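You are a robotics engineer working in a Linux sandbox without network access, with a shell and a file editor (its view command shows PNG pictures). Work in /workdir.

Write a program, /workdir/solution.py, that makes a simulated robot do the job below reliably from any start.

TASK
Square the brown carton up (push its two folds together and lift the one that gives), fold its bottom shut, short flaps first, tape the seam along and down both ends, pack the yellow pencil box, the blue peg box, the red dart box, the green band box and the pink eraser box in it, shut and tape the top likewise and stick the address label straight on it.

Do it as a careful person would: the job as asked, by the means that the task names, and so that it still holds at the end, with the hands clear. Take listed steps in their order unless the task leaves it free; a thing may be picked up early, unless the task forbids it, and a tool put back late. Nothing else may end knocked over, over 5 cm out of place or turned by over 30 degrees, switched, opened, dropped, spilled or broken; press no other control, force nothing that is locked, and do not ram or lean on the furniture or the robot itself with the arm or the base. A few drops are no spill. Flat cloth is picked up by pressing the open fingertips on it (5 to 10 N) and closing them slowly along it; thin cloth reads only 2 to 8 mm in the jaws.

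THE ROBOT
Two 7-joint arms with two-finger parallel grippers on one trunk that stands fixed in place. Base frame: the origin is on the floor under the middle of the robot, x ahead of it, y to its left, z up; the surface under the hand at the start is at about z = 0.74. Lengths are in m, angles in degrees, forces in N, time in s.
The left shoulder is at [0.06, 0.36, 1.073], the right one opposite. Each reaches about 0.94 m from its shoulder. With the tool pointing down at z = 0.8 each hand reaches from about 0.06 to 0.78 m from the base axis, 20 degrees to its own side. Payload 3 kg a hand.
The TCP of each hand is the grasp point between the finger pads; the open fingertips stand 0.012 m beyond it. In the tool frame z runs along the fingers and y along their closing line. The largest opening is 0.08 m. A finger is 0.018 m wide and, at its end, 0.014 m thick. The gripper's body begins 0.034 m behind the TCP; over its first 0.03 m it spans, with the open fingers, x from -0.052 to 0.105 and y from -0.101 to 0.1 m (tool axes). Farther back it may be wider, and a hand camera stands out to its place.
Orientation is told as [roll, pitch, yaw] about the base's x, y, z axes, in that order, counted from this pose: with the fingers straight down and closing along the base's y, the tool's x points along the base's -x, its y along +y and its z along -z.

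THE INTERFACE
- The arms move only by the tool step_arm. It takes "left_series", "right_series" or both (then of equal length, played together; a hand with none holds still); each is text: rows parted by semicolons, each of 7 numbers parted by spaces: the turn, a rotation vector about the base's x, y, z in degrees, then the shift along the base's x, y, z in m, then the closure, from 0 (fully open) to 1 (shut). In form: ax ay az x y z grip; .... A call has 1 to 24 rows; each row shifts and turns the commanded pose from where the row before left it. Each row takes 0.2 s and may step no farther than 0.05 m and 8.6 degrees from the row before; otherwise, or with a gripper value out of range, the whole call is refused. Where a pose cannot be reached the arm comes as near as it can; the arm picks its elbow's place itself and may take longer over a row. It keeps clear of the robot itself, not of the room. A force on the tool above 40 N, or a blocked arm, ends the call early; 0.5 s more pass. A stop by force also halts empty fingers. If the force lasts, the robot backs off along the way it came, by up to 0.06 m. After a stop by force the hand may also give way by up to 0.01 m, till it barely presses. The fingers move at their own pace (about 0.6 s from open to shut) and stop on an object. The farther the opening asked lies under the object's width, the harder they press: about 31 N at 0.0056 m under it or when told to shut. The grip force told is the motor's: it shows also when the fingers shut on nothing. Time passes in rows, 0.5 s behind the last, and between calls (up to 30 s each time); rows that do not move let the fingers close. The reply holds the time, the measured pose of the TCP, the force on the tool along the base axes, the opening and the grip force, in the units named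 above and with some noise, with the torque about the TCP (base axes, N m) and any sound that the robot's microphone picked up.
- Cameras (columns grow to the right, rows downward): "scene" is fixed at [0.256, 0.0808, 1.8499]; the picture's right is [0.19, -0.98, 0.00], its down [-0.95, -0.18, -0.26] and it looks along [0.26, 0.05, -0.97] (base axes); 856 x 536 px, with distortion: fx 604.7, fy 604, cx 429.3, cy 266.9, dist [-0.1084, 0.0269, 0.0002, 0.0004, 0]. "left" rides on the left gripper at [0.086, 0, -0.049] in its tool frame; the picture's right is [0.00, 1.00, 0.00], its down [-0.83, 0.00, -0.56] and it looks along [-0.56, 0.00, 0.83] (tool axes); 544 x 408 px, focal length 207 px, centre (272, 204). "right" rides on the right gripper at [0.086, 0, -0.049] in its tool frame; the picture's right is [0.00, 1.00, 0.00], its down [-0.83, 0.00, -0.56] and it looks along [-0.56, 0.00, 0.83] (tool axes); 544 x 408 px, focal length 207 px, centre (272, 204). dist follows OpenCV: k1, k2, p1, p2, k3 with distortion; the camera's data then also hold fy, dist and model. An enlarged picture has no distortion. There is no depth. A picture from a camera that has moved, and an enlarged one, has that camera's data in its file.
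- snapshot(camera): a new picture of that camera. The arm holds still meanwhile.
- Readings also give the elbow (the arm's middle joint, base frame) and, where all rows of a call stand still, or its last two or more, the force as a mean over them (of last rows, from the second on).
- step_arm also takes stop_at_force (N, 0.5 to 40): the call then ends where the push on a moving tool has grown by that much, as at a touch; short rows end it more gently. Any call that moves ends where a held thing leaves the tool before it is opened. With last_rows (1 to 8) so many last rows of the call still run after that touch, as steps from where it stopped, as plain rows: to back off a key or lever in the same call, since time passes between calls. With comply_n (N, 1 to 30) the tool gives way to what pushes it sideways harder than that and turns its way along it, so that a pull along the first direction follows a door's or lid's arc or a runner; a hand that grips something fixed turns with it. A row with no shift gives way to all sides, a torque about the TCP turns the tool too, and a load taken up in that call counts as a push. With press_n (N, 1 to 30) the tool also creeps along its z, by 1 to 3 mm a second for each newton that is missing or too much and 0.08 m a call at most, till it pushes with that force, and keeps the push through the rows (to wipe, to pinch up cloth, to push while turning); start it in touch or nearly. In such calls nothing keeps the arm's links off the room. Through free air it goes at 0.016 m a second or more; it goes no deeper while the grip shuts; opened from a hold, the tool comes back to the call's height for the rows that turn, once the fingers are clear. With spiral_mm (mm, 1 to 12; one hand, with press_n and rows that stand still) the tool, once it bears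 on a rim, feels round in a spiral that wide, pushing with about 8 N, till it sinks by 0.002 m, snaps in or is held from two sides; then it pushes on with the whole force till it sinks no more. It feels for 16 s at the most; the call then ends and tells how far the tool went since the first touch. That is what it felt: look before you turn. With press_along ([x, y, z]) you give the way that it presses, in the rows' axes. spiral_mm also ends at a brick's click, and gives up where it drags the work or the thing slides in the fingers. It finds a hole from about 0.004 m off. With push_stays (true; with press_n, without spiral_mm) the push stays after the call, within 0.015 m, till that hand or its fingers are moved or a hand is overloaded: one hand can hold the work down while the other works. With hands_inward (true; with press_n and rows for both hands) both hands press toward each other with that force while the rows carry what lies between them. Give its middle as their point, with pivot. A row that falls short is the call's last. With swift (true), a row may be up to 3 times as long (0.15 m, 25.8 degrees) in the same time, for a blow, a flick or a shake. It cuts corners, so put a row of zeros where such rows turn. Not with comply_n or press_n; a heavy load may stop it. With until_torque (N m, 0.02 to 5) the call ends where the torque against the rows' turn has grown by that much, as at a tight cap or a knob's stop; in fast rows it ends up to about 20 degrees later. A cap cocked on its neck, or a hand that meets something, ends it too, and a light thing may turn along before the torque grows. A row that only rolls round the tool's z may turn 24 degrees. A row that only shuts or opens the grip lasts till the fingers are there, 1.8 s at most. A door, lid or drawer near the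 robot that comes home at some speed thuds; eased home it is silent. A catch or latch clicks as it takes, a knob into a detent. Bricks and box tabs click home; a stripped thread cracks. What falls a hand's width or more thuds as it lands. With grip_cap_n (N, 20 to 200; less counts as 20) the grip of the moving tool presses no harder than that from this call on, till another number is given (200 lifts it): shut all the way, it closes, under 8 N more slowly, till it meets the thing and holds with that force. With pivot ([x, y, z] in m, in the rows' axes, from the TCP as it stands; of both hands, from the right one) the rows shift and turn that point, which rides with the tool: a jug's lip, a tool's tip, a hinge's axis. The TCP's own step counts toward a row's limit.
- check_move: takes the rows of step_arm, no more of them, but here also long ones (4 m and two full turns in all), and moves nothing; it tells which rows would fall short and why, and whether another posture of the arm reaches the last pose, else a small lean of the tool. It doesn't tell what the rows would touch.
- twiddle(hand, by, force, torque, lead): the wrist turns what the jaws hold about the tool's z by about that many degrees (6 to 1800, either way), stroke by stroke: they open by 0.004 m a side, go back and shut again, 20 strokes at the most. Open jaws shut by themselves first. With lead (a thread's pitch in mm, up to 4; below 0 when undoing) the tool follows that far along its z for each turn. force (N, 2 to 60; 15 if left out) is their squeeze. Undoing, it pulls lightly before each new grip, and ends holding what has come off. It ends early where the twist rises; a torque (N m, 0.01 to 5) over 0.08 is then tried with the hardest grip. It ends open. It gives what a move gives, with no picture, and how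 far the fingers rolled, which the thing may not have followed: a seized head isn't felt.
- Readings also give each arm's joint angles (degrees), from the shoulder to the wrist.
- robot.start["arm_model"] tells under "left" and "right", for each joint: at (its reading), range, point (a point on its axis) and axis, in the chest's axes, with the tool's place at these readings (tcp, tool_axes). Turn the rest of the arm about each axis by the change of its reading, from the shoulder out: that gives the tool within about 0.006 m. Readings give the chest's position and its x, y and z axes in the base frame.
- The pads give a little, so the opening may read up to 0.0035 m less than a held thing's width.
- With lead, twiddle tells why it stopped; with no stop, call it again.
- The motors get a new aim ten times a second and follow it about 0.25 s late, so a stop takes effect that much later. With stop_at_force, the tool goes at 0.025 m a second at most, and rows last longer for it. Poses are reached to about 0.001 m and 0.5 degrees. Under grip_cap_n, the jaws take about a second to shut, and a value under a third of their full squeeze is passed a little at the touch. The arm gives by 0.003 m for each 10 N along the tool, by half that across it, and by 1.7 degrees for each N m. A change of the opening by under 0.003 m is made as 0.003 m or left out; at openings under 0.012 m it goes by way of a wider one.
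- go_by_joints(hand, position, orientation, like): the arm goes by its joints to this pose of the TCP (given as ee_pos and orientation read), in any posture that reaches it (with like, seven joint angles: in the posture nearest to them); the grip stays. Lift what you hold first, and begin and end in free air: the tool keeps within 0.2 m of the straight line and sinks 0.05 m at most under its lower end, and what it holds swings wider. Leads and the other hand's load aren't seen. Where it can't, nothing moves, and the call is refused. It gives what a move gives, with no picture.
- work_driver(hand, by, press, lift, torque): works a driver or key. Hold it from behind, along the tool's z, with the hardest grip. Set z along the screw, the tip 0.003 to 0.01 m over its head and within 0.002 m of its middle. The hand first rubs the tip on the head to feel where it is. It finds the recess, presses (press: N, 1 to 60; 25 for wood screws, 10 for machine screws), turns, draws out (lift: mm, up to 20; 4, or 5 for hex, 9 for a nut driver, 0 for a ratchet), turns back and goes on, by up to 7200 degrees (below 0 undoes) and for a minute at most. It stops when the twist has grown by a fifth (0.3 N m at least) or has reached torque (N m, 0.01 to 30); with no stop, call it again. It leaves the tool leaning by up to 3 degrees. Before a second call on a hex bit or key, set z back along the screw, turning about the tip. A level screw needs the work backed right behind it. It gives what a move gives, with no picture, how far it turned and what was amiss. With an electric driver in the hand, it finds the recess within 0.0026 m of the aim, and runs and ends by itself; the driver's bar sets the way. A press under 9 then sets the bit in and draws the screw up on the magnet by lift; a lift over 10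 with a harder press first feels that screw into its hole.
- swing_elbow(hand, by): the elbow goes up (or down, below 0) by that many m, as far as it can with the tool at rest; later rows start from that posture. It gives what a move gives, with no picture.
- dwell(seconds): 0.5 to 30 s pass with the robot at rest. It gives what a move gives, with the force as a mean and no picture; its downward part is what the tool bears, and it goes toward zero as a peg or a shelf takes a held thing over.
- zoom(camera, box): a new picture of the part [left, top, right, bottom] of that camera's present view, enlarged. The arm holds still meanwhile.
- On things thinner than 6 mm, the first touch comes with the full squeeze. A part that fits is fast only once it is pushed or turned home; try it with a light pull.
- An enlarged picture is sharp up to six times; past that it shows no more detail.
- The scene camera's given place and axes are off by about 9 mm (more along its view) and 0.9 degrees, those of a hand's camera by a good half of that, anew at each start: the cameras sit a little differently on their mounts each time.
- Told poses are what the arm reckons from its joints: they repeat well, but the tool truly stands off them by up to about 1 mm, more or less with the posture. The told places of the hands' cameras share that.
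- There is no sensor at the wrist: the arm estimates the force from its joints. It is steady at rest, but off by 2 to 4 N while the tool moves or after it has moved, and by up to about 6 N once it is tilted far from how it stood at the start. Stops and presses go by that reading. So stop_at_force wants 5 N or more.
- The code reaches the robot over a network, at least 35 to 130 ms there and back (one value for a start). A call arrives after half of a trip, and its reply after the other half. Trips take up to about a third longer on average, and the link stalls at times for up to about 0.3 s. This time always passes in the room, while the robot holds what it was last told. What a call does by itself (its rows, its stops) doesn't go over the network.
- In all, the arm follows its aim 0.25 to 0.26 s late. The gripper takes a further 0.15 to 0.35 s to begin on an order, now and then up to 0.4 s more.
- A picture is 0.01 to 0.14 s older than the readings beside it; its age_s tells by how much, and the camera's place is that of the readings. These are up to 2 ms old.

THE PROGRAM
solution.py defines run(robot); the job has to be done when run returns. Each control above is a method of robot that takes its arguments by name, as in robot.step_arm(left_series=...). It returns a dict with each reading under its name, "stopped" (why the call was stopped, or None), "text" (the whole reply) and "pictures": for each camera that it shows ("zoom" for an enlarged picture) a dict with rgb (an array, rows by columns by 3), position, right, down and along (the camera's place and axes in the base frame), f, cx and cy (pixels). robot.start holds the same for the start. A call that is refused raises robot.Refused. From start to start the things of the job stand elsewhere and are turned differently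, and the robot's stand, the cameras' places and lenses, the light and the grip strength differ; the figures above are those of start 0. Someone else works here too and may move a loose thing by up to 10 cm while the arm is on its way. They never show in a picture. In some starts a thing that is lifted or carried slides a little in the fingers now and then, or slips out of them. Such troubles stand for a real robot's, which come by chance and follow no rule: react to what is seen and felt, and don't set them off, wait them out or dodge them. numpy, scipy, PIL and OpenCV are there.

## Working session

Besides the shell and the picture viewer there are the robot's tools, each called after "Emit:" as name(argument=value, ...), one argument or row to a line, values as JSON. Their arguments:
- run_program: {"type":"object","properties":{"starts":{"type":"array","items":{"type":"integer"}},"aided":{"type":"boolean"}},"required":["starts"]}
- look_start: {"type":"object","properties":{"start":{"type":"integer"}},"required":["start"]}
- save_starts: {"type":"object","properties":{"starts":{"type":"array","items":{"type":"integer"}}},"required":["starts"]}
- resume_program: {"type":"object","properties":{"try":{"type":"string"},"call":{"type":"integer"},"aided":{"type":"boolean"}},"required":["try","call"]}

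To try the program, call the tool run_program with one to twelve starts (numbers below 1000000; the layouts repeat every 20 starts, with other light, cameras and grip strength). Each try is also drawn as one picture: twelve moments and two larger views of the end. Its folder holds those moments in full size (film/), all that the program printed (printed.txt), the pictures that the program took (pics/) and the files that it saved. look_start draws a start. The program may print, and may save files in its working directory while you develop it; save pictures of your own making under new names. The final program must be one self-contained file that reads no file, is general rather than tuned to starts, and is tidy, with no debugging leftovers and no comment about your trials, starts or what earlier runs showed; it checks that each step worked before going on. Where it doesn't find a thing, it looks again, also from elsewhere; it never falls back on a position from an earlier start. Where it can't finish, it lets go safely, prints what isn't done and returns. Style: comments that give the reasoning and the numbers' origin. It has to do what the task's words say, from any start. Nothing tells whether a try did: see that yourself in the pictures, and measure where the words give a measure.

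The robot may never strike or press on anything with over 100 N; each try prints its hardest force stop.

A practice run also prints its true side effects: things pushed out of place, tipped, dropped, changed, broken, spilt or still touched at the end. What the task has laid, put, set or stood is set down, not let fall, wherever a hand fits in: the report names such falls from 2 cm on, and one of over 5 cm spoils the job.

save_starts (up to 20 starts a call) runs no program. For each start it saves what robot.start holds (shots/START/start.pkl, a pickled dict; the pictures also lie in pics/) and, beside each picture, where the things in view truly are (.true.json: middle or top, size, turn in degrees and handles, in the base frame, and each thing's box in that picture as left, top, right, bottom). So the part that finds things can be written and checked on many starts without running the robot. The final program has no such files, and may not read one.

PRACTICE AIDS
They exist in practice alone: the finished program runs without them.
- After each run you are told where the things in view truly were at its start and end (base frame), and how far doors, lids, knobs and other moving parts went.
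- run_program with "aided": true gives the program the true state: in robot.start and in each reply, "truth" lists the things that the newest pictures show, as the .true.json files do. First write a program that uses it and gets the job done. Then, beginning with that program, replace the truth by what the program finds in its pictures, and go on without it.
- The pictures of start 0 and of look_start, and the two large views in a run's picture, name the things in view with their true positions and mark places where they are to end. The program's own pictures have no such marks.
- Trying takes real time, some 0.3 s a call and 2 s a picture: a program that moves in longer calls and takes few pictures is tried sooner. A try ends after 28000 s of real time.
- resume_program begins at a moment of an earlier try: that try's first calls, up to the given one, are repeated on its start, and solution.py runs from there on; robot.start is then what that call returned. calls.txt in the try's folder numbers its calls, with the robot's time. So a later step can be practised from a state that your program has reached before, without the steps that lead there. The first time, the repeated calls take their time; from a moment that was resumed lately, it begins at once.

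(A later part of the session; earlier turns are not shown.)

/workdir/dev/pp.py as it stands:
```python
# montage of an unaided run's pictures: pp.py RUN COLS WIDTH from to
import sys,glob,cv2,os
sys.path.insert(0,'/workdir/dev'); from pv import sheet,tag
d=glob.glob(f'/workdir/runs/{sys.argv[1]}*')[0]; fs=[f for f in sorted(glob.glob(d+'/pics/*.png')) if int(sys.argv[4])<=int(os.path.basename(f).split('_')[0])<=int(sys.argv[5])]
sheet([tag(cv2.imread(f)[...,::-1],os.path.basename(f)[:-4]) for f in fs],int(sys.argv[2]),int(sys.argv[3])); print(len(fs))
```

View /workdir/pics/m.png

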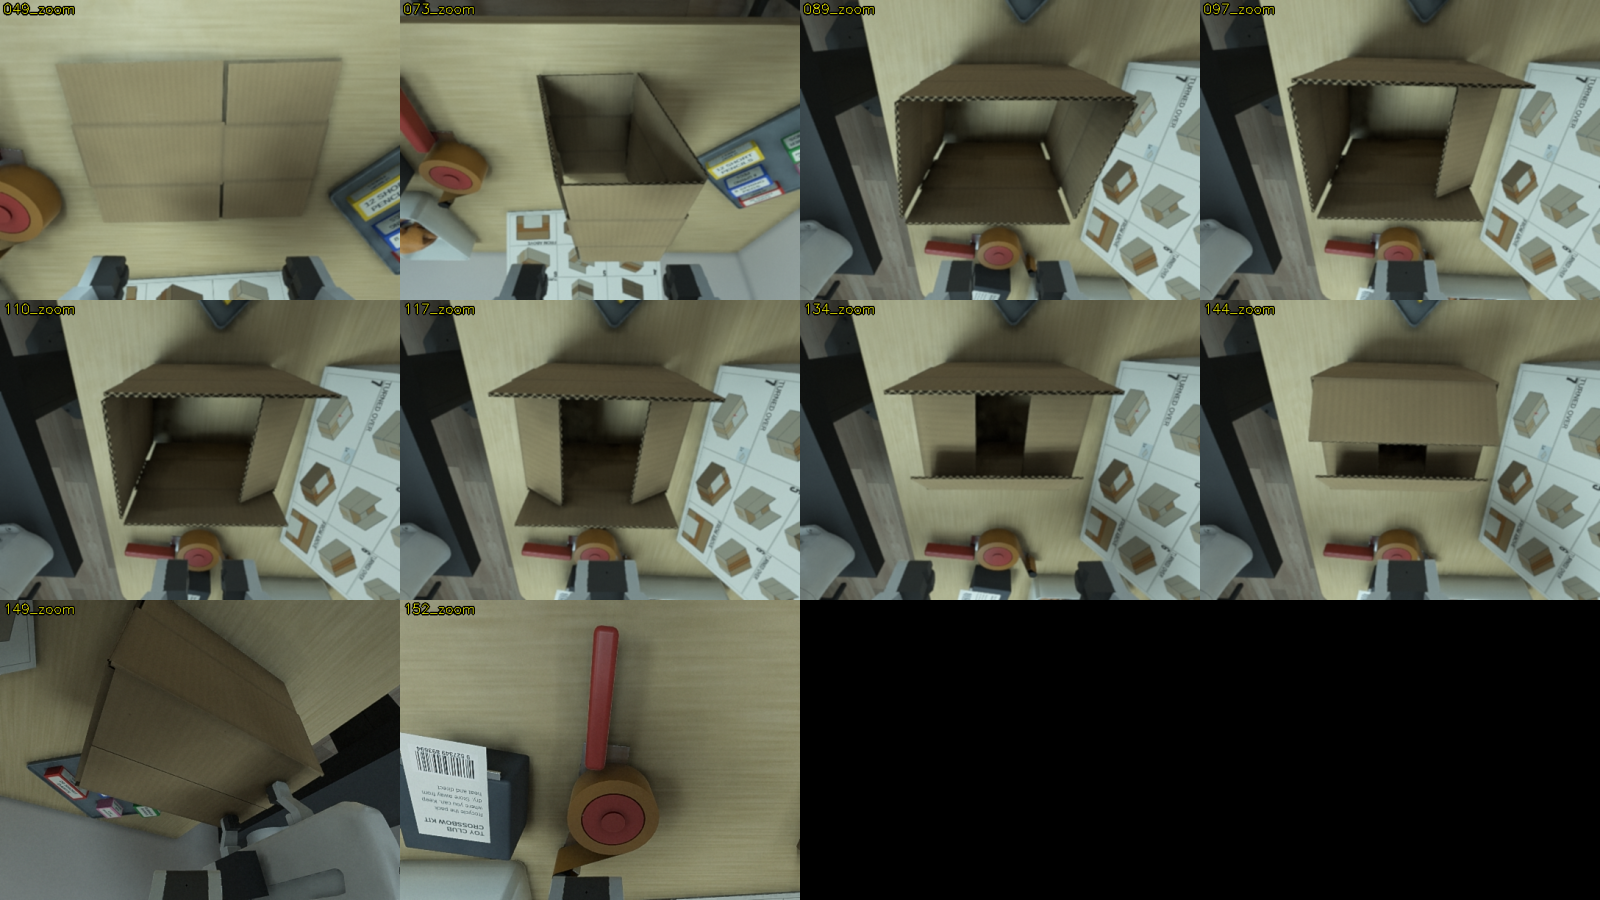

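Emit:
run_program(
  starts=[218,219,220,221,222,223,224,225,226,227],
)

```text
start 218: the program ran to its end; ended at 834 s after 461 calls; force stops 0; side effects: none; picture: runs/127_start218/film.png
truly, at the start (base frame, m): brown carton middle [0.463, -0.007, 0.742], turned -121.0 degrees; yellow pencil box middle [0.343, 0.403, 0.754], turned 8.0 degrees; brown carton inside top [0.429, 0.014, 0.813], turned -121.0 degrees; blue peg box middle [0.351, 0.319, 0.76], turned 8.0 degrees; red dart box middle [0.365, 0.235, 0.755], turned 8.0 degrees; green band box middle [0.456, 0.383, 0.761], turned 8.0 degrees; pink eraser box middle [0.469, 0.284, 0.757], turned 8.0 degrees; address label middle [0.469, -0.471, 0.815], turned -83.0 degrees; brown carton left wall middle [0.479, 0.019, 0.748], turned to 2.0 degrees (shut 90.0, open 0.0); brown carton left top flap middle [0.545, -0.02, 0.748], turned to 0.0 degrees (shut 90.0, open 0.0); brown carton front top flap middle [0.533, -0.048, 0.742], turned to 0.0 degrees (shut 90.0, open 0.0); grey stock tray middle [0.401, 0.325, 0.746], turned 8.0 degrees; brown carton back wall middle [0.392, -0.127, 0.751], turned to 178.0 degrees (shut 90.0, open 0.0); brown carton back top flap middle [0.462, -0.168, 0.751], turned to 0.0 degrees (shut 90.0, open 0.0); brown carton left bottom flap middle [0.412, 0.059, 0.748], turned to 0.0 degrees (shut 90.0, open 0.0); brown carton front bottom flap middle [0.393, 0.035, 0.742], turned to 0.0 degrees (shut 90.0, open 0.0)
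truly, at the end (base frame, m): brown carton middle [0.478, 0.12, 0.787], turned -3.0 degrees; pink eraser box middle [0.424, 0.053, 0.782], turned -93.0 degrees; address label middle [0.476, 0.025, 0.835], turned -93.0 degrees; label feeder middle [0.495, -0.468, 0.777], turned -83.0 degrees; red tape gun middle [0.469, -0.309, 0.769], turned -1.0 degrees; grey stock tray middle [0.401, 0.325, 0.746], turned 8.0 degrees; brown carton front top flap middle [0.476, 0.084, 0.833], turned to 90.1 degrees (shut 90.0, open 0.0); brown carton left top flap middle [0.408, 0.052, 0.829], turned to 89.7 degrees (shut 90.0, open 0.0); brown carton right top flap middle [0.54, 0.044, 0.829], turned to 89.8 degrees (shut 90.0, open 0.0); brown carton back top flap middle [0.472, 0.012, 0.833], turned to 90.0 degrees (shut 90.0, open 0.0); brown carton left wall middle [0.372, 0.054, 0.787], turned to 89.6 degrees (shut 90.0, open 0.0); brown carton front bottom flap middle [0.476, 0.084, 0.742], turned to 90.0 degrees (shut 90.0, open 0.0); brown carton right wall middle [0.576, 0.042, 0.787], turned to 89.6 degrees (shut 90.0, open 0.0); orange t-shirt middle [0.744, -0.544, 0.776], its own corners (two of the hem, then the upper outer ends) [[0.749, -0.623, 0.745], [0.74, -0.551, 0.745], [0.842, -0.494, 0.745], [0.667, -0.599, 0.745]], the middle of its top edge [0.767, -0.46, 0.749], 20% lying open
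truly, parts that move: brown carton left wall turns from 90 (shut) to 0 (open) degrees: 2 at the start, 2 to 135 on the way, 89.6 at the end; brown carton left top flap turns from 90 (shut) to 0 (open) degrees: 0 at the start, 0 to 109.1 on the way, 89.7 at the end; brown carton front top flap turns from 90 (shut) to 0 (open) degrees: 0 at the start, -0.1 to 90.2 on the way, 90.1 at the end; brown carton back wall turns from 90 (shut) to 0 (open) degrees: 178 at the start, 45 to 178 on the way, 90.4 at the end; brown carton back top flap turns from 90 (shut) to 0 (open) degrees: 0 at the start, -0.1 to 90.2 on the way, 90 at the end; brown carton left bottom flap turns from 90 (shut) to 0 (open) degrees: 0 at the start, 0 to 108.5 on the way, 89.7 at the end; brown carton front bottom flap turns from 90 (shut) to 0 (open) degrees: 0 at the start, -1.3 to 90.1 on the way, 90 at the end; brown carton back bottom flap turns from 90 (shut) to 0 (open) degrees: 0 at the start, -1.1 to 90.1 on the way, 90 at the end
Done: the carton is packed, taped and labelled.

start 219: the program ran to its end; ended at 856 s after 433 calls; force stops 0; side effects: none; picture: runs/127_start219/film.png
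truly, at the start (base frame, m): brown carton middle [0.536, 0.148, 0.742], turned -73.0 degrees; yellow pencil box middle [0.64, 0.357, 0.754], turned 93.0 degrees; brown carton inside top [0.498, 0.136, 0.813], turned -73.0 degrees; blue peg box middle [0.725, 0.358, 0.76], turned 93.0 degrees; red dart box middle [0.81, 0.365, 0.755], turned 93.0 degrees; green band box middle [0.67, 0.468, 0.761], turned 93.0 degrees; pink eraser box middle [0.77, 0.472, 0.757], turned 93.0 degrees; address label middle [0.613, -0.371, 0.815], turned -88.0 degrees; brown carton back bottom flap middle [0.5, -0.01, 0.751], turned to 0.0 degrees (shut 90.0, open 0.0); grey stock tray middle [0.723, 0.408, 0.746], turned 93.0 degrees; brown carton back wall middle [0.577, 0.015, 0.751], turned to 178.0 degrees (shut 90.0, open 0.0); brown carton left top flap middle [0.601, 0.2, 0.748], turned to 0.0 degrees (shut 90.0, open 0.0); red tape gun middle [0.574, -0.22, 0.769], turned -4.0 degrees; brown carton left wall middle [0.527, 0.177, 0.748], turned to 2.0 degrees (shut 90.0, open 0.0); brown carton front top flap middle [0.613, 0.172, 0.742], turned to 0.0 degrees (shut 90.0, open 0.0); brown carton back top flap middle [0.655, 0.039, 0.751], turned to 0.0 degrees (shut 90.0, open 0.0)
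truly, at the end (base frame, m): brown carton middle [0.524, 0.121, 0.787], turned -3.0 degrees; pink eraser box middle [0.475, 0.052, 0.782], turned 87.0 degrees; address label middle [0.524, 0.026, 0.835], turned -93.0 degrees; brown carton front top flap middle [0.522, 0.086, 0.833], turned to 89.9 degrees (shut 90.0, open 0.0); label feeder middle [0.639, -0.371, 0.777], turned -88.0 degrees; brown carton left top flap middle [0.455, 0.053, 0.829], turned to 89.7 degrees (shut 90.0, open 0.0); brown carton right top flap middle [0.587, 0.046, 0.829], turned to 89.7 degrees (shut 90.0, open 0.0); brown carton left wall middle [0.419, 0.055, 0.787], turned to 89.8 degrees (shut 90.0, open 0.0); brown carton back top flap middle [0.519, 0.014, 0.833], turned to 89.7 degrees (shut 90.0, open 0.0); red tape gun middle [0.574, -0.219, 0.769], turned -4.0 degrees; brown carton right wall middle [0.622, 0.044, 0.787], turned to 89.8 degrees (shut 90.0, open 0.0); grey stock tray middle [0.723, 0.408, 0.746], turned 93.0 degrees
truly, parts that move: brown carton back bottom flap turns from 90 (shut) to 0 (open) degrees: 0 at the start, -1.4 to 90 on the way, 90 at the end; brown carton back wall turns from 90 (shut) to 0 (open) degrees: 178 at the start, 45 to 178 on the way, 90.2 at the end; brown carton left top flap turns from 90 (shut) to 0 (open) degrees: 0 at the start, 0 to 108.8 on the way, 89.7 at the end; brown carton left wall turns from 90 (shut) to 0 (open) degrees: 2 at the start, 2 to 135 on the way, 89.8 at the end; brown carton front top flap turns from 90 (shut) to 0 (open) degrees: 0 at the start, 0 to 89.9 on the way, 89.9 at the end; brown carton back top flap turns from 90 (shut) to 0 (open) degrees: 0 at the start, 0 to 89.9 on the way, 89.7 at the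 end; brown carton left bottom flap turns from 90 (shut) to 0 (open) degrees: 0 at the start, 0 to 109.3 on the way, 89.7 at the end; brown carton front bottom flap turns from 90 (shut) to 0 (open) degrees: 0 at the start, -1.4 to 90 on the way, 90 at the end
Done: the carton is packed, taped and labelled.

start 220: the program ran to its end; ended at 850 s after 450 calls; force stops 0; side effects: none; picture: runs/127_start220/film.png
truly, at the start (base frame, m): brown carton middle [0.496, 0.184, 0.742], turned -113.0 degrees; yellow pencil box middle [0.42, 0.548, 0.754], turned 28.0 degrees; brown carton inside top [0.459, 0.199, 0.813], turned -113.0 degrees; blue peg box middle [0.457, 0.472, 0.76], turned 28.0 degrees; red dart box middle [0.5, 0.398, 0.755], turned 28.0 degrees; green band box middle [0.532, 0.569, 0.761], turned 28.0 degrees; pink eraser box middle [0.58, 0.481, 0.757], turned 28.0 degrees; address label middle [0.494, -0.353, 0.815], turned -66.0 degrees; brown carton back top flap middle [0.517, 0.023, 0.751], turned to 0.0 degrees (shut 90.0, open 0.0); brown carton back wall middle [0.442, 0.055, 0.751], turned to 178.0 degrees (shut 90.0, open 0.0); red tape gun middle [0.492, -0.157, 0.769], turned -6.0 degrees; brown carton front top flap middle [0.571, 0.152, 0.742], turned to 0.0 degrees (shut 90.0, open 0.0); brown carton left top flap middle [0.579, 0.182, 0.748], turned to 0.0 degrees (shut 90.0, open 0.0); brown carton back bottom flap middle [0.367, 0.086, 0.751], turned to 0.0 degrees (shut 90.0, open 0.0); grey stock tray middle [0.501, 0.495, 0.746], turned 28.0 degrees; brown carton left wall middle [0.507, 0.212, 0.748], turned to 2.0 degrees (shut 90.0, open 0.0)
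truly, at the end (base frame, m): brown carton middle [0.468, 0.121, 0.787], turned -2.0 degrees; pink eraser box middle [0.42, 0.052, 0.782], turned -92.0 degrees; address label middle [0.469, 0.023, 0.835], turned -92.0 degrees; label feeder middle [0.518, -0.342, 0.777], turned -66.0 degrees; brown carton front top flap middle [0.467, 0.085, 0.833], turned to 90.0 degrees (shut 90.0, open 0.0); brown carton left top flap middle [0.4, 0.052, 0.829], turned to 89.7 degrees (shut 90.0, open 0.0); brown carton right top flap middle [0.532, 0.047, 0.829], turned to 89.7 degrees (shut 90.0, open 0.0); grey stock tray middle [0.501, 0.496, 0.746], turned 28.0 degrees; brown carton back top flap middle [0.465, 0.013, 0.833], turned to 89.9 degrees (shut 90.0, open 0.0); brown carton left wall middle [0.364, 0.053, 0.787], turned to 89.8 degrees (shut 90.0, open 0.0); red tape gun middle [0.496, -0.153, 0.769], turned -7.0 degrees; brown carton right wall middle [0.568, 0.045, 0.787], turned to 89.8 degrees (shut 90.0, open 0.0)
truly, parts that move: brown carton back top flap turns from 90 (shut) to 0 (open) degrees: 0 at the start, -0.4 to 90.1 on the way, 89.9 at the end; brown carton back wall turns from 90 (shut) to 0 (open) degrees: 178 at the start, 45 to 178 on the way, 90.2 at the end; brown carton front top flap turns from 90 (shut) to 0 (open) degrees: 0 at the start, 0 to 90.1 on the way, 90 at the end; brown carton left top flap turns from 90 (shut) to 0 (open) degrees: 0 at the start, 0 to 108.8 on the way, 89.7 at the end; brown carton back bottom flap turns from 90 (shut) to 0 (open) degrees: 0 at the start, -0.9 to 90.2 on the way, 90 at the end; brown carton left wall turns from 90 (shut) to 0 (open) degrees: 2 at the start, 2 to 135 on the way, 89.8 at the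 end; brown carton left bottom flap turns from 90 (shut) to 0 (open) degrees: 0 at the start, 0 to 109.2 on the way, 89.7 at the end; brown carton front bottom flap turns from 90 (shut) to 0 (open) degrees: 0 at the start, -1.3 to 90.2 on the way, 90 at the end
Done: the carton is packed, taped and labelled.

start 221: the program ran to its end; ended at 828 s after 442 calls; force stops 0; side effects: none; picture: runs/127_start221/film.png
truly, at the start (base frame, m): brown carton middle [0.462, 0.053, 0.742], turned -68.0 degrees; yellow pencil box middle [0.511, 0.32, 0.754], turned 99.0 degrees; brown carton inside top [0.426, 0.038, 0.813], turned -68.0 degrees; blue peg box middle [0.596, 0.331, 0.76], turned 99.0 degrees; red dart box middle [0.679, 0.347, 0.755], turned 99.0 degrees; green band box middle [0.529, 0.434, 0.761], turned 99.0 degrees; pink eraser box middle [0.628, 0.449, 0.757], turned 99.0 degrees; address label middle [0.473, -0.537, 0.815], turned -75.0 degrees; carton leaflet middle [0.763, -0.092, 0.873], turned -84.0 degrees; brown carton right top flap middle [0.598, -0.075, 0.744], turned to -0.0 degrees (shut 90.0, open 0.0); brown carton back top flap middle [0.59, -0.046, 0.751], turned to 0.0 degrees (shut 90.0, open 0.0); brown carton right wall middle [0.526, -0.105, 0.744], turned to 2.0 degrees (shut 90.0, open 0.0); brown carton back wall middle [0.515, -0.077, 0.751], turned to 178.0 degrees (shut 90.0, open 0.0); brown carton right bottom flap middle [0.455, -0.134, 0.744], turned to -0.0 degrees (shut 90.0, open 0.0); brown carton back bottom flap middle [0.44, -0.107, 0.751], turned to 0.0 degrees (shut 90.0, open 0.0); red tape gun middle [0.458, -0.297, 0.769], turned 3.0 degrees
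truly, at the end (base frame, m): brown carton middle [0.451, 0.122, 0.787], turned -4.0 degrees; pink eraser box middle [0.4, 0.053, 0.782], turned -93.0 degrees; address label middle [0.452, 0.026, 0.835], turned -94.0 degrees; label feeder middle [0.498, -0.53, 0.777], turned -75.0 degrees; red tape gun middle [0.461, -0.3, 0.769], turned 3.0 degrees; brown carton front top flap middle [0.449, 0.086, 0.833], turned to 90.2 degrees (shut 90.0, open 0.0); grey stock tray middle [0.588, 0.38, 0.746], turned 99.0 degrees; brown carton left top flap middle [0.381, 0.054, 0.829], turned to 89.9 degrees (shut 90.0, open 0.0); brown carton right top flap middle [0.513, 0.046, 0.829], turned to 89.9 degrees (shut 90.0, open 0.0); brown carton back top flap middle [0.445, 0.014, 0.833], turned to 90.2 degrees (shut 90.0, open 0.0); brown carton left wall middle [0.345, 0.056, 0.787], turned to 89.6 degrees (shut 90.0, open 0.0); brown carton right wall middle [0.548, 0.044, 0.787], turned to 89.6 degrees (shut 90.0, open 0.0); orange t-shirt middle [0.744, -0.544, 0.776], its own corners (two of the hem, then the upper outer ends) [[0.748, -0.623, 0.745], [0.74, -0.551, 0.745], [0.842, -0.495, 0.745], [0.667, -0.599, 0.745]], the middle of its top edge [0.767, -0.46, 0.749], 20% lying open; brown carton back wall middle [0.443, -0.021, 0.787], turned to 90.4 degrees (shut 90.0, open 0.0)
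truly, parts that move: brown carton right top flap turns from 90 (shut) to 0 (open) degrees: -0 at the start, -0 to 108.6 on the way, 89.9 at the end; brown carton back top flap turns from 90 (shut) to 0 (open) degrees: 0 at the start, -0.4 to 90.3 on the way, 90.2 at the end; brown carton right wall turns from 90 (shut) to 0 (open) degrees: 2 at the start, 2 to 135 on the way, 89.6 at the end; brown carton back wall turns from 90 (shut) to 0 (open) degrees: 178 at the start, 45 to 178 on the way, 90.4 at the end; brown carton right bottom flap turns from 90 (shut) to 0 (open) degrees: -0 at the start, -0 to 108.2 on the way, 89.7 at the end; brown carton back bottom flap turns from 90 (shut) to 0 (open) degrees: 0 at the start, -1.3 to 90.1 on the way, 90 at the end; brown carton left top flap turns from 90 (shut) to 0 (open) degrees: 0 at the start, 0 to 108.9 on the way, 89.9 at the end; brown carton left wall turns from 90 (shut) to 0 (open) degrees: 2 at the start, 2 to 135 on the way, 89.6 at the end
Done: the carton is packed, taped and labelled.

start 222: the program ran to its end; ended at 850 s after 439 calls; force stops 0; side effects: none; picture: runs/127_start222/film.png
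truly, at the start (base frame, m): yellow pencil box middle [0.821, 0.501, 0.754], turned -101.0 degrees; brown carton inside top [0.528, 0.194, 0.813], turned -102.0 degrees; blue peg box middle [0.738, 0.52, 0.76], turned -101.0 degrees; red dart box middle [0.655, 0.534, 0.755], turned -101.0 degrees; green band box middle [0.766, 0.4, 0.761], turned -101.0 degrees; pink eraser box middle [0.668, 0.42, 0.757], turned -101.0 degrees; address label middle [0.625, -0.361, 0.815], turned -89.0 degrees; brown carton back bottom flap middle [0.459, 0.065, 0.751], turned to 0.0 degrees (shut 90.0, open 0.0); brown carton back wall middle [0.539, 0.049, 0.751], turned to 178.0 degrees (shut 90.0, open 0.0); brown carton right bottom flap middle [0.457, 0.035, 0.744], turned to -0.0 degrees (shut 90.0, open 0.0); brown carton right wall middle [0.533, 0.019, 0.744], turned to 2.0 degrees (shut 90.0, open 0.0); brown carton left bottom flap middle [0.497, 0.231, 0.748], turned to 0.0 degrees (shut 90.0, open 0.0); brown carton back top flap middle [0.619, 0.032, 0.751], turned to 0.0 degrees (shut 90.0, open 0.0); brown carton right top flap middle [0.609, 0.004, 0.744], turned to -0.0 degrees (shut 90.0, open 0.0); brown carton front bottom flap middle [0.487, 0.202, 0.742], turned to 0.0 degrees (shut 90.0, open 0.0); red tape gun middle [0.589, -0.155, 0.769], turned 2.0 degrees
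truly, at the end (base frame, m): brown carton middle [0.529, 0.122, 0.787], turned -4.0 degrees; pink eraser box middle [0.48, 0.053, 0.782], turned -94.0 degrees; address label middle [0.53, 0.024, 0.835], turned -94.0 degrees; brown carton front top flap middle [0.527, 0.086, 0.833], turned to 90.0 degrees (shut 90.0, open 0.0); brown carton left top flap middle [0.459, 0.054, 0.829], turned to 89.7 degrees (shut 90.0, open 0.0); label feeder middle [0.651, -0.361, 0.777], turned -89.0 degrees; brown carton left wall middle [0.423, 0.056, 0.787], turned to 89.7 degrees (shut 90.0, open 0.0); brown carton right top flap middle [0.591, 0.045, 0.829], turned to 89.7 degrees (shut 90.0, open 0.0); brown carton back top flap middle [0.523, 0.014, 0.833], turned to 89.9 degrees (shut 90.0, open 0.0); brown carton front bottom flap middle [0.527, 0.086, 0.742], turned to 90.0 degrees (shut 90.0, open 0.0); brown carton right wall middle [0.626, 0.043, 0.787], turned to 89.7 degrees (shut 90.0, open 0.0); red tape gun middle [0.591, -0.158, 0.769], turned 2.0 degrees
truly, parts that move: brown carton back bottom flap turns from 90 (shut) to 0 (open) degrees: 0 at the start, -1.1 to 90.1 on the way, 90 at the end; brown carton back wall turns from 90 (shut) to 0 (open) degrees: 178 at the start, 45 to 178 on the way, 90.3 at the end; brown carton right bottom flap turns from 90 (shut) to 0 (open) degrees: -0 at the start, -0 to 107.6 on the way, 89.7 at the end; brown carton right wall turns from 90 (shut) to 0 (open) degrees: 2 at the start, 2 to 135 on the way, 89.7 at the end; brown carton left bottom flap turns from 90 (shut) to 0 (open) degrees: 0 at the start, 0 to 109.2 on the way, 89.7 at the end; brown carton back top flap turns from 90 (shut) to 0 (open) degrees: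 0 at the start, -0.4 to 90 on the way, 89.9 at the end; brown carton right top flap turns from 90 (shut) to 0 (open) degrees: -0 at the start, -0 to 109.2 on the way, 89.7 at the end; brown carton front bottom flap turns from 90 (shut) to 0 (open) degrees: 0 at the start, -1.1 to 90.1 on the way, 90 at the end
Done: the carton is packed, taped and labelled.

start 223: the program ran to its end; ended at 861 s after 471 calls; force stops 0; side effects: none; picture: runs/127_start223/film.png
truly, at the start (base frame, m): brown carton middle [0.436, 0.139, 0.742], turned -99.0 degrees; yellow pencil box middle [0.618, 0.349, 0.754], turned -175.0 degrees; brown carton inside top [0.397, 0.145, 0.813], turned -99.0 degrees; blue peg box middle [0.613, 0.434, 0.76], turned -175.0 degrees; red dart box middle [0.602, 0.518, 0.755], turned -175.0 degrees; green band box middle [0.507, 0.374, 0.761], turned -175.0 degrees; pink eraser box middle [0.497, 0.473, 0.757], turned -175.0 degrees; address label middle [0.478, -0.431, 0.815], turned -89.0 degrees; brown carton back top flap middle [0.495, -0.011, 0.751], turned to 0.0 degrees (shut 90.0, open 0.0); brown carton back wall middle [0.415, 0.001, 0.751], turned to 178.0 degrees (shut 90.0, open 0.0); brown carton right top flap middle [0.487, -0.041, 0.744], turned to -0.0 degrees (shut 90.0, open 0.0); brown carton front top flap middle [0.516, 0.127, 0.742], turned to 0.0 degrees (shut 90.0, open 0.0); brown carton right wall middle [0.41, -0.029, 0.744], turned to 2.0 degrees (shut 90.0, open 0.0); brown carton left top flap middle [0.517, 0.157, 0.748], turned to 0.0 degrees (shut 90.0, open 0.0); brown carton left wall middle [0.44, 0.169, 0.748], turned to 2.0 degrees (shut 90.0, open 0.0); brown carton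 back bottom flap middle [0.334, 0.013, 0.751], turned to 0.0 degrees (shut 90.0, open 0.0)
truly, at the end (base frame, m): brown carton middle [0.436, 0.123, 0.787], turned -2.0 degrees; pink eraser box middle [0.384, 0.053, 0.782], turned 86.0 degrees; address label middle [0.438, 0.027, 0.835], turned -91.0 degrees; label feeder middle [0.504, -0.43, 0.777], turned -89.0 degrees; brown carton front top flap middle [0.434, 0.088, 0.833], turned to 90.0 degrees (shut 90.0, open 0.0); red tape gun middle [0.428, -0.225, 0.769], turned -4.0 degrees; brown carton right top flap middle [0.5, 0.049, 0.829], turned to 89.7 degrees (shut 90.0, open 0.0); grey stock tray middle [0.564, 0.429, 0.746], turned -175.0 degrees; brown carton left top flap middle [0.367, 0.054, 0.829], turned to 89.7 degrees (shut 90.0, open 0.0); brown carton back top flap middle [0.432, 0.015, 0.833], turned to 89.9 degrees (shut 90.0, open 0.0); brown carton right wall middle [0.535, 0.048, 0.787], turned to 89.8 degrees (shut 90.0, open 0.0); brown carton left wall middle [0.332, 0.055, 0.787], turned to 89.8 degrees (shut 90.0, open 0.0); orange t-shirt middle [0.744, -0.444, 0.776], its own corners (two of the hem, then the upper outer ends) [[0.748, -0.523, 0.745], [0.74, -0.451, 0.745], [0.842, -0.395, 0.745], [0.667, -0.499, 0.745]], the middle of its top edge [0.767, -0.36, 0.749], 20% lying open; white washing tub middle [0.753, -0.447, 0.78], turned 0.0 degrees; brown carton back wall middle [0.431, -0.02, 0.787], turned to 90.2 degrees (shut 90.0, open 0.0)
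truly, parts that move: brown carton back top flap turns from 90 (shut) to 0 (open) degrees: 0 at the start, -0.2 to 90.1 on the way, 89.9 at the end; brown carton back wall turns from 90 (shut) to 0 (open) degrees: 178 at the start, 45 to 178 on the way, 90.2 at the end; brown carton right top flap turns from 90 (shut) to 0 (open) degrees: -0 at the start, -0 to 109 on the way, 89.7 at the end; brown carton front top flap turns from 90 (shut) to 0 (open) degrees: 0 at the start, 0 to 90.1 on the way, 90 at the end; brown carton right wall turns from 90 (shut) to 0 (open) degrees: 2 at the start, 2 to 135 on the way, 89.8 at the end; brown carton left top flap turns from 90 (shut) to 0 (open) degrees: 0 at the start, 0 to 108.2 on the way, 89.7 at the end; brown carton left wall turns from 90 (shut) to 0 (open) degrees: 2 at the start, 2 to 135 on the way, 89.8 at the end; brown carton back bottom flap turns from 90 (shut) to 0 (open) degrees: 0 at the start, -0.9 to 90 on the way, 90 at the end
Done: the carton is packed, taped and labelled.

start 224: the program ran to its end; ended at 857 s after 394 calls; force stops 5, the hardest at 49 N; side effects: kit carton left is still touched; picture: runs/127_start224/film.png
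truly, at the start (base frame, m): brown carton middle [0.434, 0.097, 0.742], turned -90.0 degrees; yellow pencil box middle [0.47, 0.457, 0.754], turned 65.0 degrees; brown carton inside top [0.394, 0.097, 0.813], turned -90.0 degrees; blue peg box middle [0.546, 0.419, 0.76], turned 65.0 degrees; red dart box middle [0.624, 0.386, 0.755], turned 65.0 degrees; green band box middle [0.548, 0.541, 0.761], turned 65.0 degrees; pink eraser box middle [0.638, 0.499, 0.757], turned 65.0 degrees; address label middle [0.487, -0.437, 0.815], turned -61.0 degrees; brown carton back top flap middle [0.515, -0.043, 0.751], turned to 0.0 degrees (shut 90.0, open 0.0); brown carton back wall middle [0.434, -0.043, 0.751], turned to 178.0 degrees (shut 90.0, open 0.0); brown carton back bottom flap middle [0.352, -0.043, 0.751], turned to 0.0 degrees (shut 90.0, open 0.0); red tape gun middle [0.502, -0.217, 0.769], turned -3.0 degrees; brown carton front top flap middle [0.515, 0.097, 0.742], turned to 0.0 degrees (shut 90.0, open 0.0); grey stock tray middle [0.567, 0.464, 0.746], turned 65.0 degrees; brown carton left top flap middle [0.511, 0.127, 0.748], turned to 0.0 degrees (shut 90.0, open 0.0); brown carton left wall middle [0.434, 0.127, 0.748], turned to 2.0 degrees (shut 90.0, open 0.0)
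truly, at the end (base frame, m): brown carton middle [0.262, 0.126, 0.774], turned -1.0 degrees; yellow pencil box middle [0.308, 0.051, 0.768], turned 90.0 degrees; blue peg box middle [0.269, 0.051, 0.745], turned 90.0 degrees; red dart box middle [0.211, 0.053, 0.706], turned 95.0 degrees; green band box middle [0.293, 0.049, 0.79], turned -90.0 degrees; pink eraser box middle [0.197, 0.05, 0.726], turned 90.0 degrees; address label middle [0.487, -0.437, 0.815], turned -61.0 degrees; label feeder middle [0.51, -0.424, 0.777], turned -61.0 degrees; brown carton right top flap middle [0.305, 0.054, 0.894], turned to 0.6 degrees (shut 90.0, open 0.0); brown carton right wall middle [0.347, 0.053, 0.829], turned to 89.6 degrees (shut 90.0, open 0.0); red tape gun middle [0.502, -0.217, 0.769], turned -3.0 degrees; grey stock tray middle [0.567, 0.464, 0.746], turned 65.0 degrees; brown carton front top flap middle [0.217, 0.122, 0.842], turned to 6.8 degrees (shut 90.0, open 0.0); brown carton front bottom flap middle [0.286, 0.091, 0.735], turned to 89.6 degrees (shut 90.0, open 0.0)
truly, parts that move: brown carton back top flap turns from 90 (shut) to 0 (open) degrees: 0 at the start, -17.2 to 0.2 on the way, -3.7 at the end; brown carton back wall turns from 90 (shut) to 0 (open) degrees: 178 at the start, 45 to 178 on the way, 90.4 at the end; brown carton back bottom flap turns from 90 (shut) to 0 (open) degrees: 0 at the start, -0.8 to 90 on the way, 89.6 at the end; brown carton front top flap turns from 90 (shut) to 0 (open) degrees: 0 at the start, 0 to 18.2 on the way, 6.8 at the end; brown carton left top flap turns from 90 (shut) to 0 (open) degrees: 0 at the start, 0 to 1.3 on the way, 0.9 at the end; brown carton left wall turns from 90 (shut) to 0 (open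) degrees: 2 at the start, 2 to 135 on the way, 89.6 at the end; brown carton front bottom flap turns from 90 (shut) to 0 (open) degrees: 0 at the start, -1.2 to 90 on the way, 89.6 at the end; brown carton left bottom flap turns from 90 (shut) to 0 (open) degrees: 0 at the start, 0 to 108 on the way, 89.7 at the end
Could not fold the bottom shut: the arm was stopped: stopped in row 3 (right hand): the force on the tool passed its limit at 45 N (the readings are from after the stop); the commanded pose is now the measured one
Could not fold the top shut: the arm was stopped: stopped in row 10 (left hand): the force on the tool passed its limit at 49 N (the readings are from after the stop); the commanded pose is now the measured one
Could not fold the top shut: the arm was stopped: stopped in row 10 (left hand): the force on the tool passed its limit at 43 N (the readings are from after the stop); the commanded pose is now the measured one
Could not fold the top shut: the arm was stopped: stopped in row 9 (left hand): the force on the tool passed its limit at 43 N (the readings are from after the stop); the commanded pose is now the measured one
Could not fold the top shut: the arm was stopped: stopped in row 9 (left hand): the force on the tool passed its limit at 42 N (the readings are from after the stop); the commanded pose is now the measured one
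Could not fold the top shut: no standing carton is to be seen
Could not fold the top shut: no standing carton is to be seen
Could not fold the top shut: no standing carton is to be seen
Not done: fold the top shut; tape the top; stick the label on; take the hands clear

start 225: the program ran to its end; ended at 920 s after 493 calls; force stops 0; side effects: none; picture: runs/127_start225/film.png
truly, at the start (base frame, m): brown carton middle [0.428, 0.02, 0.742], turned -90.0 degrees; yellow pencil box middle [0.495, 0.38, 0.754], turned 58.0 degrees; brown carton inside top [0.388, 0.02, 0.813], turned -90.0 degrees; blue peg box middle [0.566, 0.333, 0.76], turned 58.0 degrees; red dart box middle [0.639, 0.29, 0.755], turned 58.0 degrees; green band box middle [0.582, 0.454, 0.761], turned 58.0 degrees; pink eraser box middle [0.667, 0.401, 0.757], turned 58.0 degrees; address label middle [0.472, -0.485, 0.815], turned -90.0 degrees; carton leaflet middle [0.738, -0.055, 0.873], turned -90.0 degrees; grey stock tray middle [0.592, 0.375, 0.746], turned 58.0 degrees; brown carton back top flap middle [0.509, -0.12, 0.751], turned to 0.0 degrees (shut 90.0, open 0.0); brown carton front top flap middle [0.509, 0.02, 0.742], turned to 0.0 degrees (shut 90.0, open 0.0); brown carton left top flap middle [0.505, 0.05, 0.748], turned to 0.0 degrees (shut 90.0, open 0.0); brown carton right top flap middle [0.505, -0.15, 0.744], turned to -0.0 degrees (shut 90.0, open 0.0); brown carton back wall middle [0.428, -0.12, 0.751], turned to 178.0 degrees (shut 90.0, open 0.0); brown carton left wall middle [0.428, 0.05, 0.748], turned to 2.0 degrees (shut 90.0, open 0.0)
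truly, at the end (base frame, m): brown carton middle [0.435, 0.12, 0.787], turned -2.0 degrees; pink eraser box middle [0.383, 0.049, 0.782], turned 88.0 degrees; address label middle [0.439, 0.023, 0.835], turned -92.0 degrees; label feeder middle [0.498, -0.485, 0.777], turned -90.0 degrees; red tape gun middle [0.455, -0.326, 0.769], turned 0.0 degrees; brown carton front top flap middle [0.434, 0.084, 0.833], turned to 90.0 degrees (shut 90.0, open 0.0); grey stock tray middle [0.592, 0.375, 0.746], turned 58.0 degrees; brown carton right top flap middle [0.499, 0.046, 0.829], turned to 89.7 degrees (shut 90.0, open 0.0); brown carton left top flap middle [0.367, 0.05, 0.829], turned to 89.7 degrees (shut 90.0, open 0.0); brown carton back top flap middle [0.432, 0.012, 0.833], turned to 89.9 degrees (shut 90.0, open 0.0); brown carton right wall middle [0.535, 0.045, 0.787], turned to 89.7 degrees (shut 90.0, open 0.0); brown carton front bottom flap middle [0.434, 0.084, 0.742], turned to 90.0 degrees (shut 90.0, open 0.0); brown carton left wall middle [0.331, 0.05, 0.787], turned to 89.7 degrees (shut 90.0, open 0.0); orange t-shirt middle [0.744, -0.544, 0.776], its own corners (two of the hem, then the upper outer ends) [[0.748, -0.623, 0.745], [0.74, -0.551, 0.745], [0.842, -0.495, 0.745], [0.667, -0.599, 0.745]], the middle of its top edge [0.767, -0.46, 0.749], 20% lying open
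truly, parts that move: brown carton back top flap turns from 90 (shut) to 0 (open) degrees: 0 at the start, -0.1 to 90.1 on the way, 89.9 at the end; brown carton front top flap turns from 90 (shut) to 0 (open) degrees: 0 at the start, 0 to 90 on the way, 90 at the end; brown carton left top flap turns from 90 (shut) to 0 (open) degrees: 0 at the start, 0 to 109.1 on the way, 89.7 at the end; brown carton right top flap turns from 90 (shut) to 0 (open) degrees: -0 at the start, -0 to 110 on the way, 89.7 at the end; brown carton back wall turns from 90 (shut) to 0 (open) degrees: 178 at the start, 45 to 178 on the way, 90.3 at the end; brown carton left wall turns from 90 (shut) to 0 (open) degrees: 2 at the start, 2 to 135 on the way, 89.7 at the end; brown carton back bottom flap turns from 90 (shut) to 0 (open) degrees: 0 at the start, -0.9 to 90.1 on the way, 90 at the end; brown carton right wall turns from 90 (shut) to 0 (open) degrees: 2 at the start, 2 to 135 on the way, 89.7 at the end
Could not pack the pink eraser box: the pink eraser box has been moved
Done: the carton is packed, taped and labelled.

start 226: the program ran to its end; ended at 849 s after 452 calls; force stops 0; side effects: none; picture: runs/127_start226/film.png
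truly, at the start (base frame, m): brown carton middle [0.529, -0.012, 0.742], turned -63.0 degrees; yellow pencil box middle [0.559, 0.437, 0.754], turned -2.0 degrees; brown carton inside top [0.493, -0.029, 0.813], turned -63.0 degrees; blue peg box middle [0.553, 0.352, 0.76], turned -2.0 degrees; red dart box middle [0.553, 0.267, 0.755], turned -2.0 degrees; green band box middle [0.666, 0.399, 0.761], turned -2.0 degrees; pink eraser box middle [0.663, 0.299, 0.757], turned -2.0 degrees; address label middle [0.553, -0.513, 0.815], turned -75.0 degrees; brown carton back bottom flap middle [0.52, -0.173, 0.751], turned to 0.0 degrees (shut 90.0, open 0.0); brown carton back wall middle [0.592, -0.136, 0.751], turned to 178.0 degrees (shut 90.0, open 0.0); red tape gun middle [0.558, -0.328, 0.769], turned 8.0 degrees; brown carton front bottom flap middle [0.456, -0.048, 0.742], turned to 0.0 degrees (shut 90.0, open 0.0); brown carton left bottom flap middle [0.446, -0.02, 0.748], turned to 0.0 degrees (shut 90.0, open 0.0); brown carton back top flap middle [0.665, -0.099, 0.751], turned to 0.0 degrees (shut 90.0, open 0.0); brown carton left wall middle [0.515, 0.015, 0.748], turned to 2.0 degrees (shut 90.0, open 0.0); grey stock tray middle [0.603, 0.351, 0.746], turned -2.0 degrees
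truly, at the end (base frame, m): brown carton middle [0.532, 0.121, 0.787], turned -3.0 degrees; pink eraser box middle [0.481, 0.055, 0.782], turned -95.0 degrees; address label middle [0.531, 0.026, 0.836], turned -93.0 degrees; label feeder middle [0.579, -0.507, 0.777], turned -75.0 degrees; brown carton front top flap middle [0.53, 0.085, 0.833], turned to 90.0 degrees (shut 90.0, open 0.0); red tape gun middle [0.557, -0.315, 0.769], turned 9.0 degrees; brown carton left top flap middle [0.462, 0.053, 0.829], turned to 89.7 degrees (shut 90.0, open 0.0); grey stock tray middle [0.603, 0.351, 0.746], turned -2.0 degrees; brown carton left wall middle [0.426, 0.055, 0.787], turned to 89.7 degrees (shut 90.0, open 0.0); brown carton right top flap middle [0.594, 0.045, 0.829], turned to 89.7 degrees (shut 90.0, open 0.0); brown carton back top flap middle [0.526, 0.013, 0.833], turned to 89.9 degrees (shut 90.0, open 0.0); brown carton right wall middle [0.629, 0.043, 0.787], turned to 89.7 degrees (shut 90.0, open 0.0)
truly, parts that move: brown carton back bottom flap turns from 90 (shut) to 0 (open) degrees: 0 at the start, -0.9 to 90.1 on the way, 90 at the end; brown carton back wall turns from 90 (shut) to 0 (open) degrees: 178 at the start, 45 to 178 on the way, 90.3 at the end; brown carton front bottom flap turns from 90 (shut) to 0 (open) degrees: 0 at the start, -1.2 to 90.1 on the way, 90 at the end; brown carton left bottom flap turns from 90 (shut) to 0 (open) degrees: 0 at the start, 0 to 109.6 on the way, 89.7 at the end; brown carton back top flap turns from 90 (shut) to 0 (open) degrees: 0 at the start, 0 to 90.1 on the way, 89.9 at the end; brown carton left wall turns from 90 (shut) to 0 (open) degrees: 2 at the start, 2 to 135 on the way, 89.7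 at the end; brown carton left top flap turns from 90 (shut) to 0 (open) degrees: 0 at the start, 0 to 108.7 on the way, 89.7 at the end; brown carton front top flap turns from 90 (shut) to 0 (open) degrees: 0 at the start, -0.3 to 90.1 on the way, 90 at the end
Done: the carton is packed, taped and labelled.

start 227: the program ran to its end; ended at 871 s after 458 calls; force stops 0; side effects: none; picture: runs/127_start227/film.png
truly, at the start (base frame, m): brown carton middle [0.45, 0.091, 0.742], turned -80.0 degrees; yellow pencil box middle [0.485, 0.352, 0.754], turned 102.0 degrees; brown carton inside top [0.411, 0.084, 0.813], turned -80.0 degrees; blue peg box middle [0.569, 0.367, 0.76], turned 102.0 degrees; red dart box middle [0.651, 0.388, 0.755], turned 102.0 degrees; green band box middle [0.496, 0.466, 0.761], turned 102.0 degrees; pink eraser box middle [0.594, 0.487, 0.757], turned 102.0 degrees; address label middle [0.543, -0.426, 0.815], turned -89.0 degrees; brown carton back top flap middle [0.554, -0.033, 0.751], turned to 0.0 degrees (shut 90.0, open 0.0); brown carton back wall middle [0.474, -0.047, 0.751], turned to 178.0 degrees (shut 90.0, open 0.0); brown carton back bottom flap middle [0.394, -0.061, 0.751], turned to 0.0 degrees (shut 90.0, open 0.0); red tape gun middle [0.474, -0.252, 0.769], turned 1.0 degrees; brown carton front top flap middle [0.531, 0.105, 0.742], turned to 0.0 degrees (shut 90.0, open 0.0); brown carton left top flap middle [0.522, 0.134, 0.748], turned to 0.0 degrees (shut 90.0, open 0.0); brown carton left wall middle [0.445, 0.121, 0.748], turned to 2.0 degrees (shut 90.0, open 0.0); brown carton front bottom flap middle [0.37, 0.077, 0.742], turned to 0.0 degrees (shut 90.0, open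 0.0)
truly, at the end (base frame, m): brown carton middle [0.47, 0.123, 0.787], turned 0.0 degrees; pink eraser box middle [0.418, 0.05, 0.782], turned -90.0 degrees; address label middle [0.474, 0.026, 0.835], turned -91.0 degrees; label feeder middle [0.569, -0.425, 0.777], turned -89.0 degrees; brown carton front top flap middle [0.47, 0.088, 0.833], turned to 89.9 degrees (shut 90.0, open 0.0); red tape gun middle [0.475, -0.253, 0.769], turned 1.0 degrees; grey stock tray middle [0.558, 0.416, 0.746], turned 102.0 degrees; brown carton left top flap middle [0.404, 0.052, 0.829], turned to 89.7 degrees (shut 90.0, open 0.0); brown carton right top flap middle [0.536, 0.051, 0.829], turned to 89.7 degrees (shut 90.0, open 0.0); brown carton back top flap middle [0.47, 0.015, 0.833], turned to 89.9 degrees (shut 90.0, open 0.0); brown carton left wall middle [0.368, 0.052, 0.787], turned to 89.7 degrees (shut 90.0, open 0.0); brown carton right wall middle [0.572, 0.051, 0.787], turned to 89.7 degrees (shut 90.0, open 0.0)
truly, parts that move: brown carton back top flap turns from 90 (shut) to 0 (open) degrees: 0 at the start, -0.1 to 90 on the way, 89.9 at the end; brown carton back wall turns from 90 (shut) to 0 (open) degrees: 178 at the start, 45 to 178 on the way, 90.3 at the end; brown carton back bottom flap turns from 90 (shut) to 0 (open) degrees: 0 at the start, -0.6 to 90.1 on the way, 90 at the end; brown carton front top flap turns from 90 (shut) to 0 (open) degrees: 0 at the start, -0.3 to 90 on the way, 89.9 at the end; brown carton left top flap turns from 90 (shut) to 0 (open) degrees: 0 at the start, 0 to 107.8 on the way, 89.7 at the end; brown carton left wall turns from 90 (shut) to 0 (open) degrees: 2 at the start, 2 to 135 on the way, 89.7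 at the end; brown carton front bottom flap turns from 90 (shut) to 0 (open) degrees: 0 at the start, -1.3 to 90.1 on the way, 90 at the end; brown carton left bottom flap turns from 90 (shut) to 0 (open) degrees: 0 at the start, 0 to 108.1 on the way, 89.7 at the end
Could not tape the bottom: the tape gun has slipped out of the fingers
Done: the carton is packed, taped and labelled.
```

```bash
cd /workdir; ls runs/127_start224/pics | grep png | tr '\n' ' '; python3 dev/pp.py 127_start224 4 420 325 420
```

```text
000_left.png 000_right.png 000_scene.png 003_right.png 006_right.png 008_right.png 011_right.png 013_left.png 015_left.png 018_left.png 020_left.png 023_zoom.png 036_zoom.png 059_zoom.png 072_zoom.png 080_zoom.png 087_zoom.png 110_zoom.png 113_zoom.png 130_zoom.png 139_zoom.png 145_zoom.png 147_zoom.png 151_right.png 155_right.png 159_right.png 180_right.png 205_zoom.png 207_zoom.png 210_zoom.png 224_zoom.png 236_zoom.png 239_zoom.png 240_left.png 244_left.png 257_zoom.png 260_zoom.png 261_left.png 266_left.png 278_zoom.png 281_zoom.png 283_left.png 286_zoom.png 287_zoom.png 289_zoom.png 290_left.png 294_left.png 306_zoom.png 309_zoom.png 310_left.png 313_left.png 325_zoom.png 329_zoom.png 330_left.png 334_left.png 346_zoom.png 358_zoom.png 360_zoom.png 372_zoom.png 374_zoom.png 386_zoom.png 388_zoom.png 399_zoom.png 401_zoom.png 404_zoom.png 406_zoom.png 413_zoom.png 416_zoom.png 418_zoom.png 420_zoom.png 428_zoom.png 430_zoom.png 432_zoom.png 434_zoom.png 19
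```

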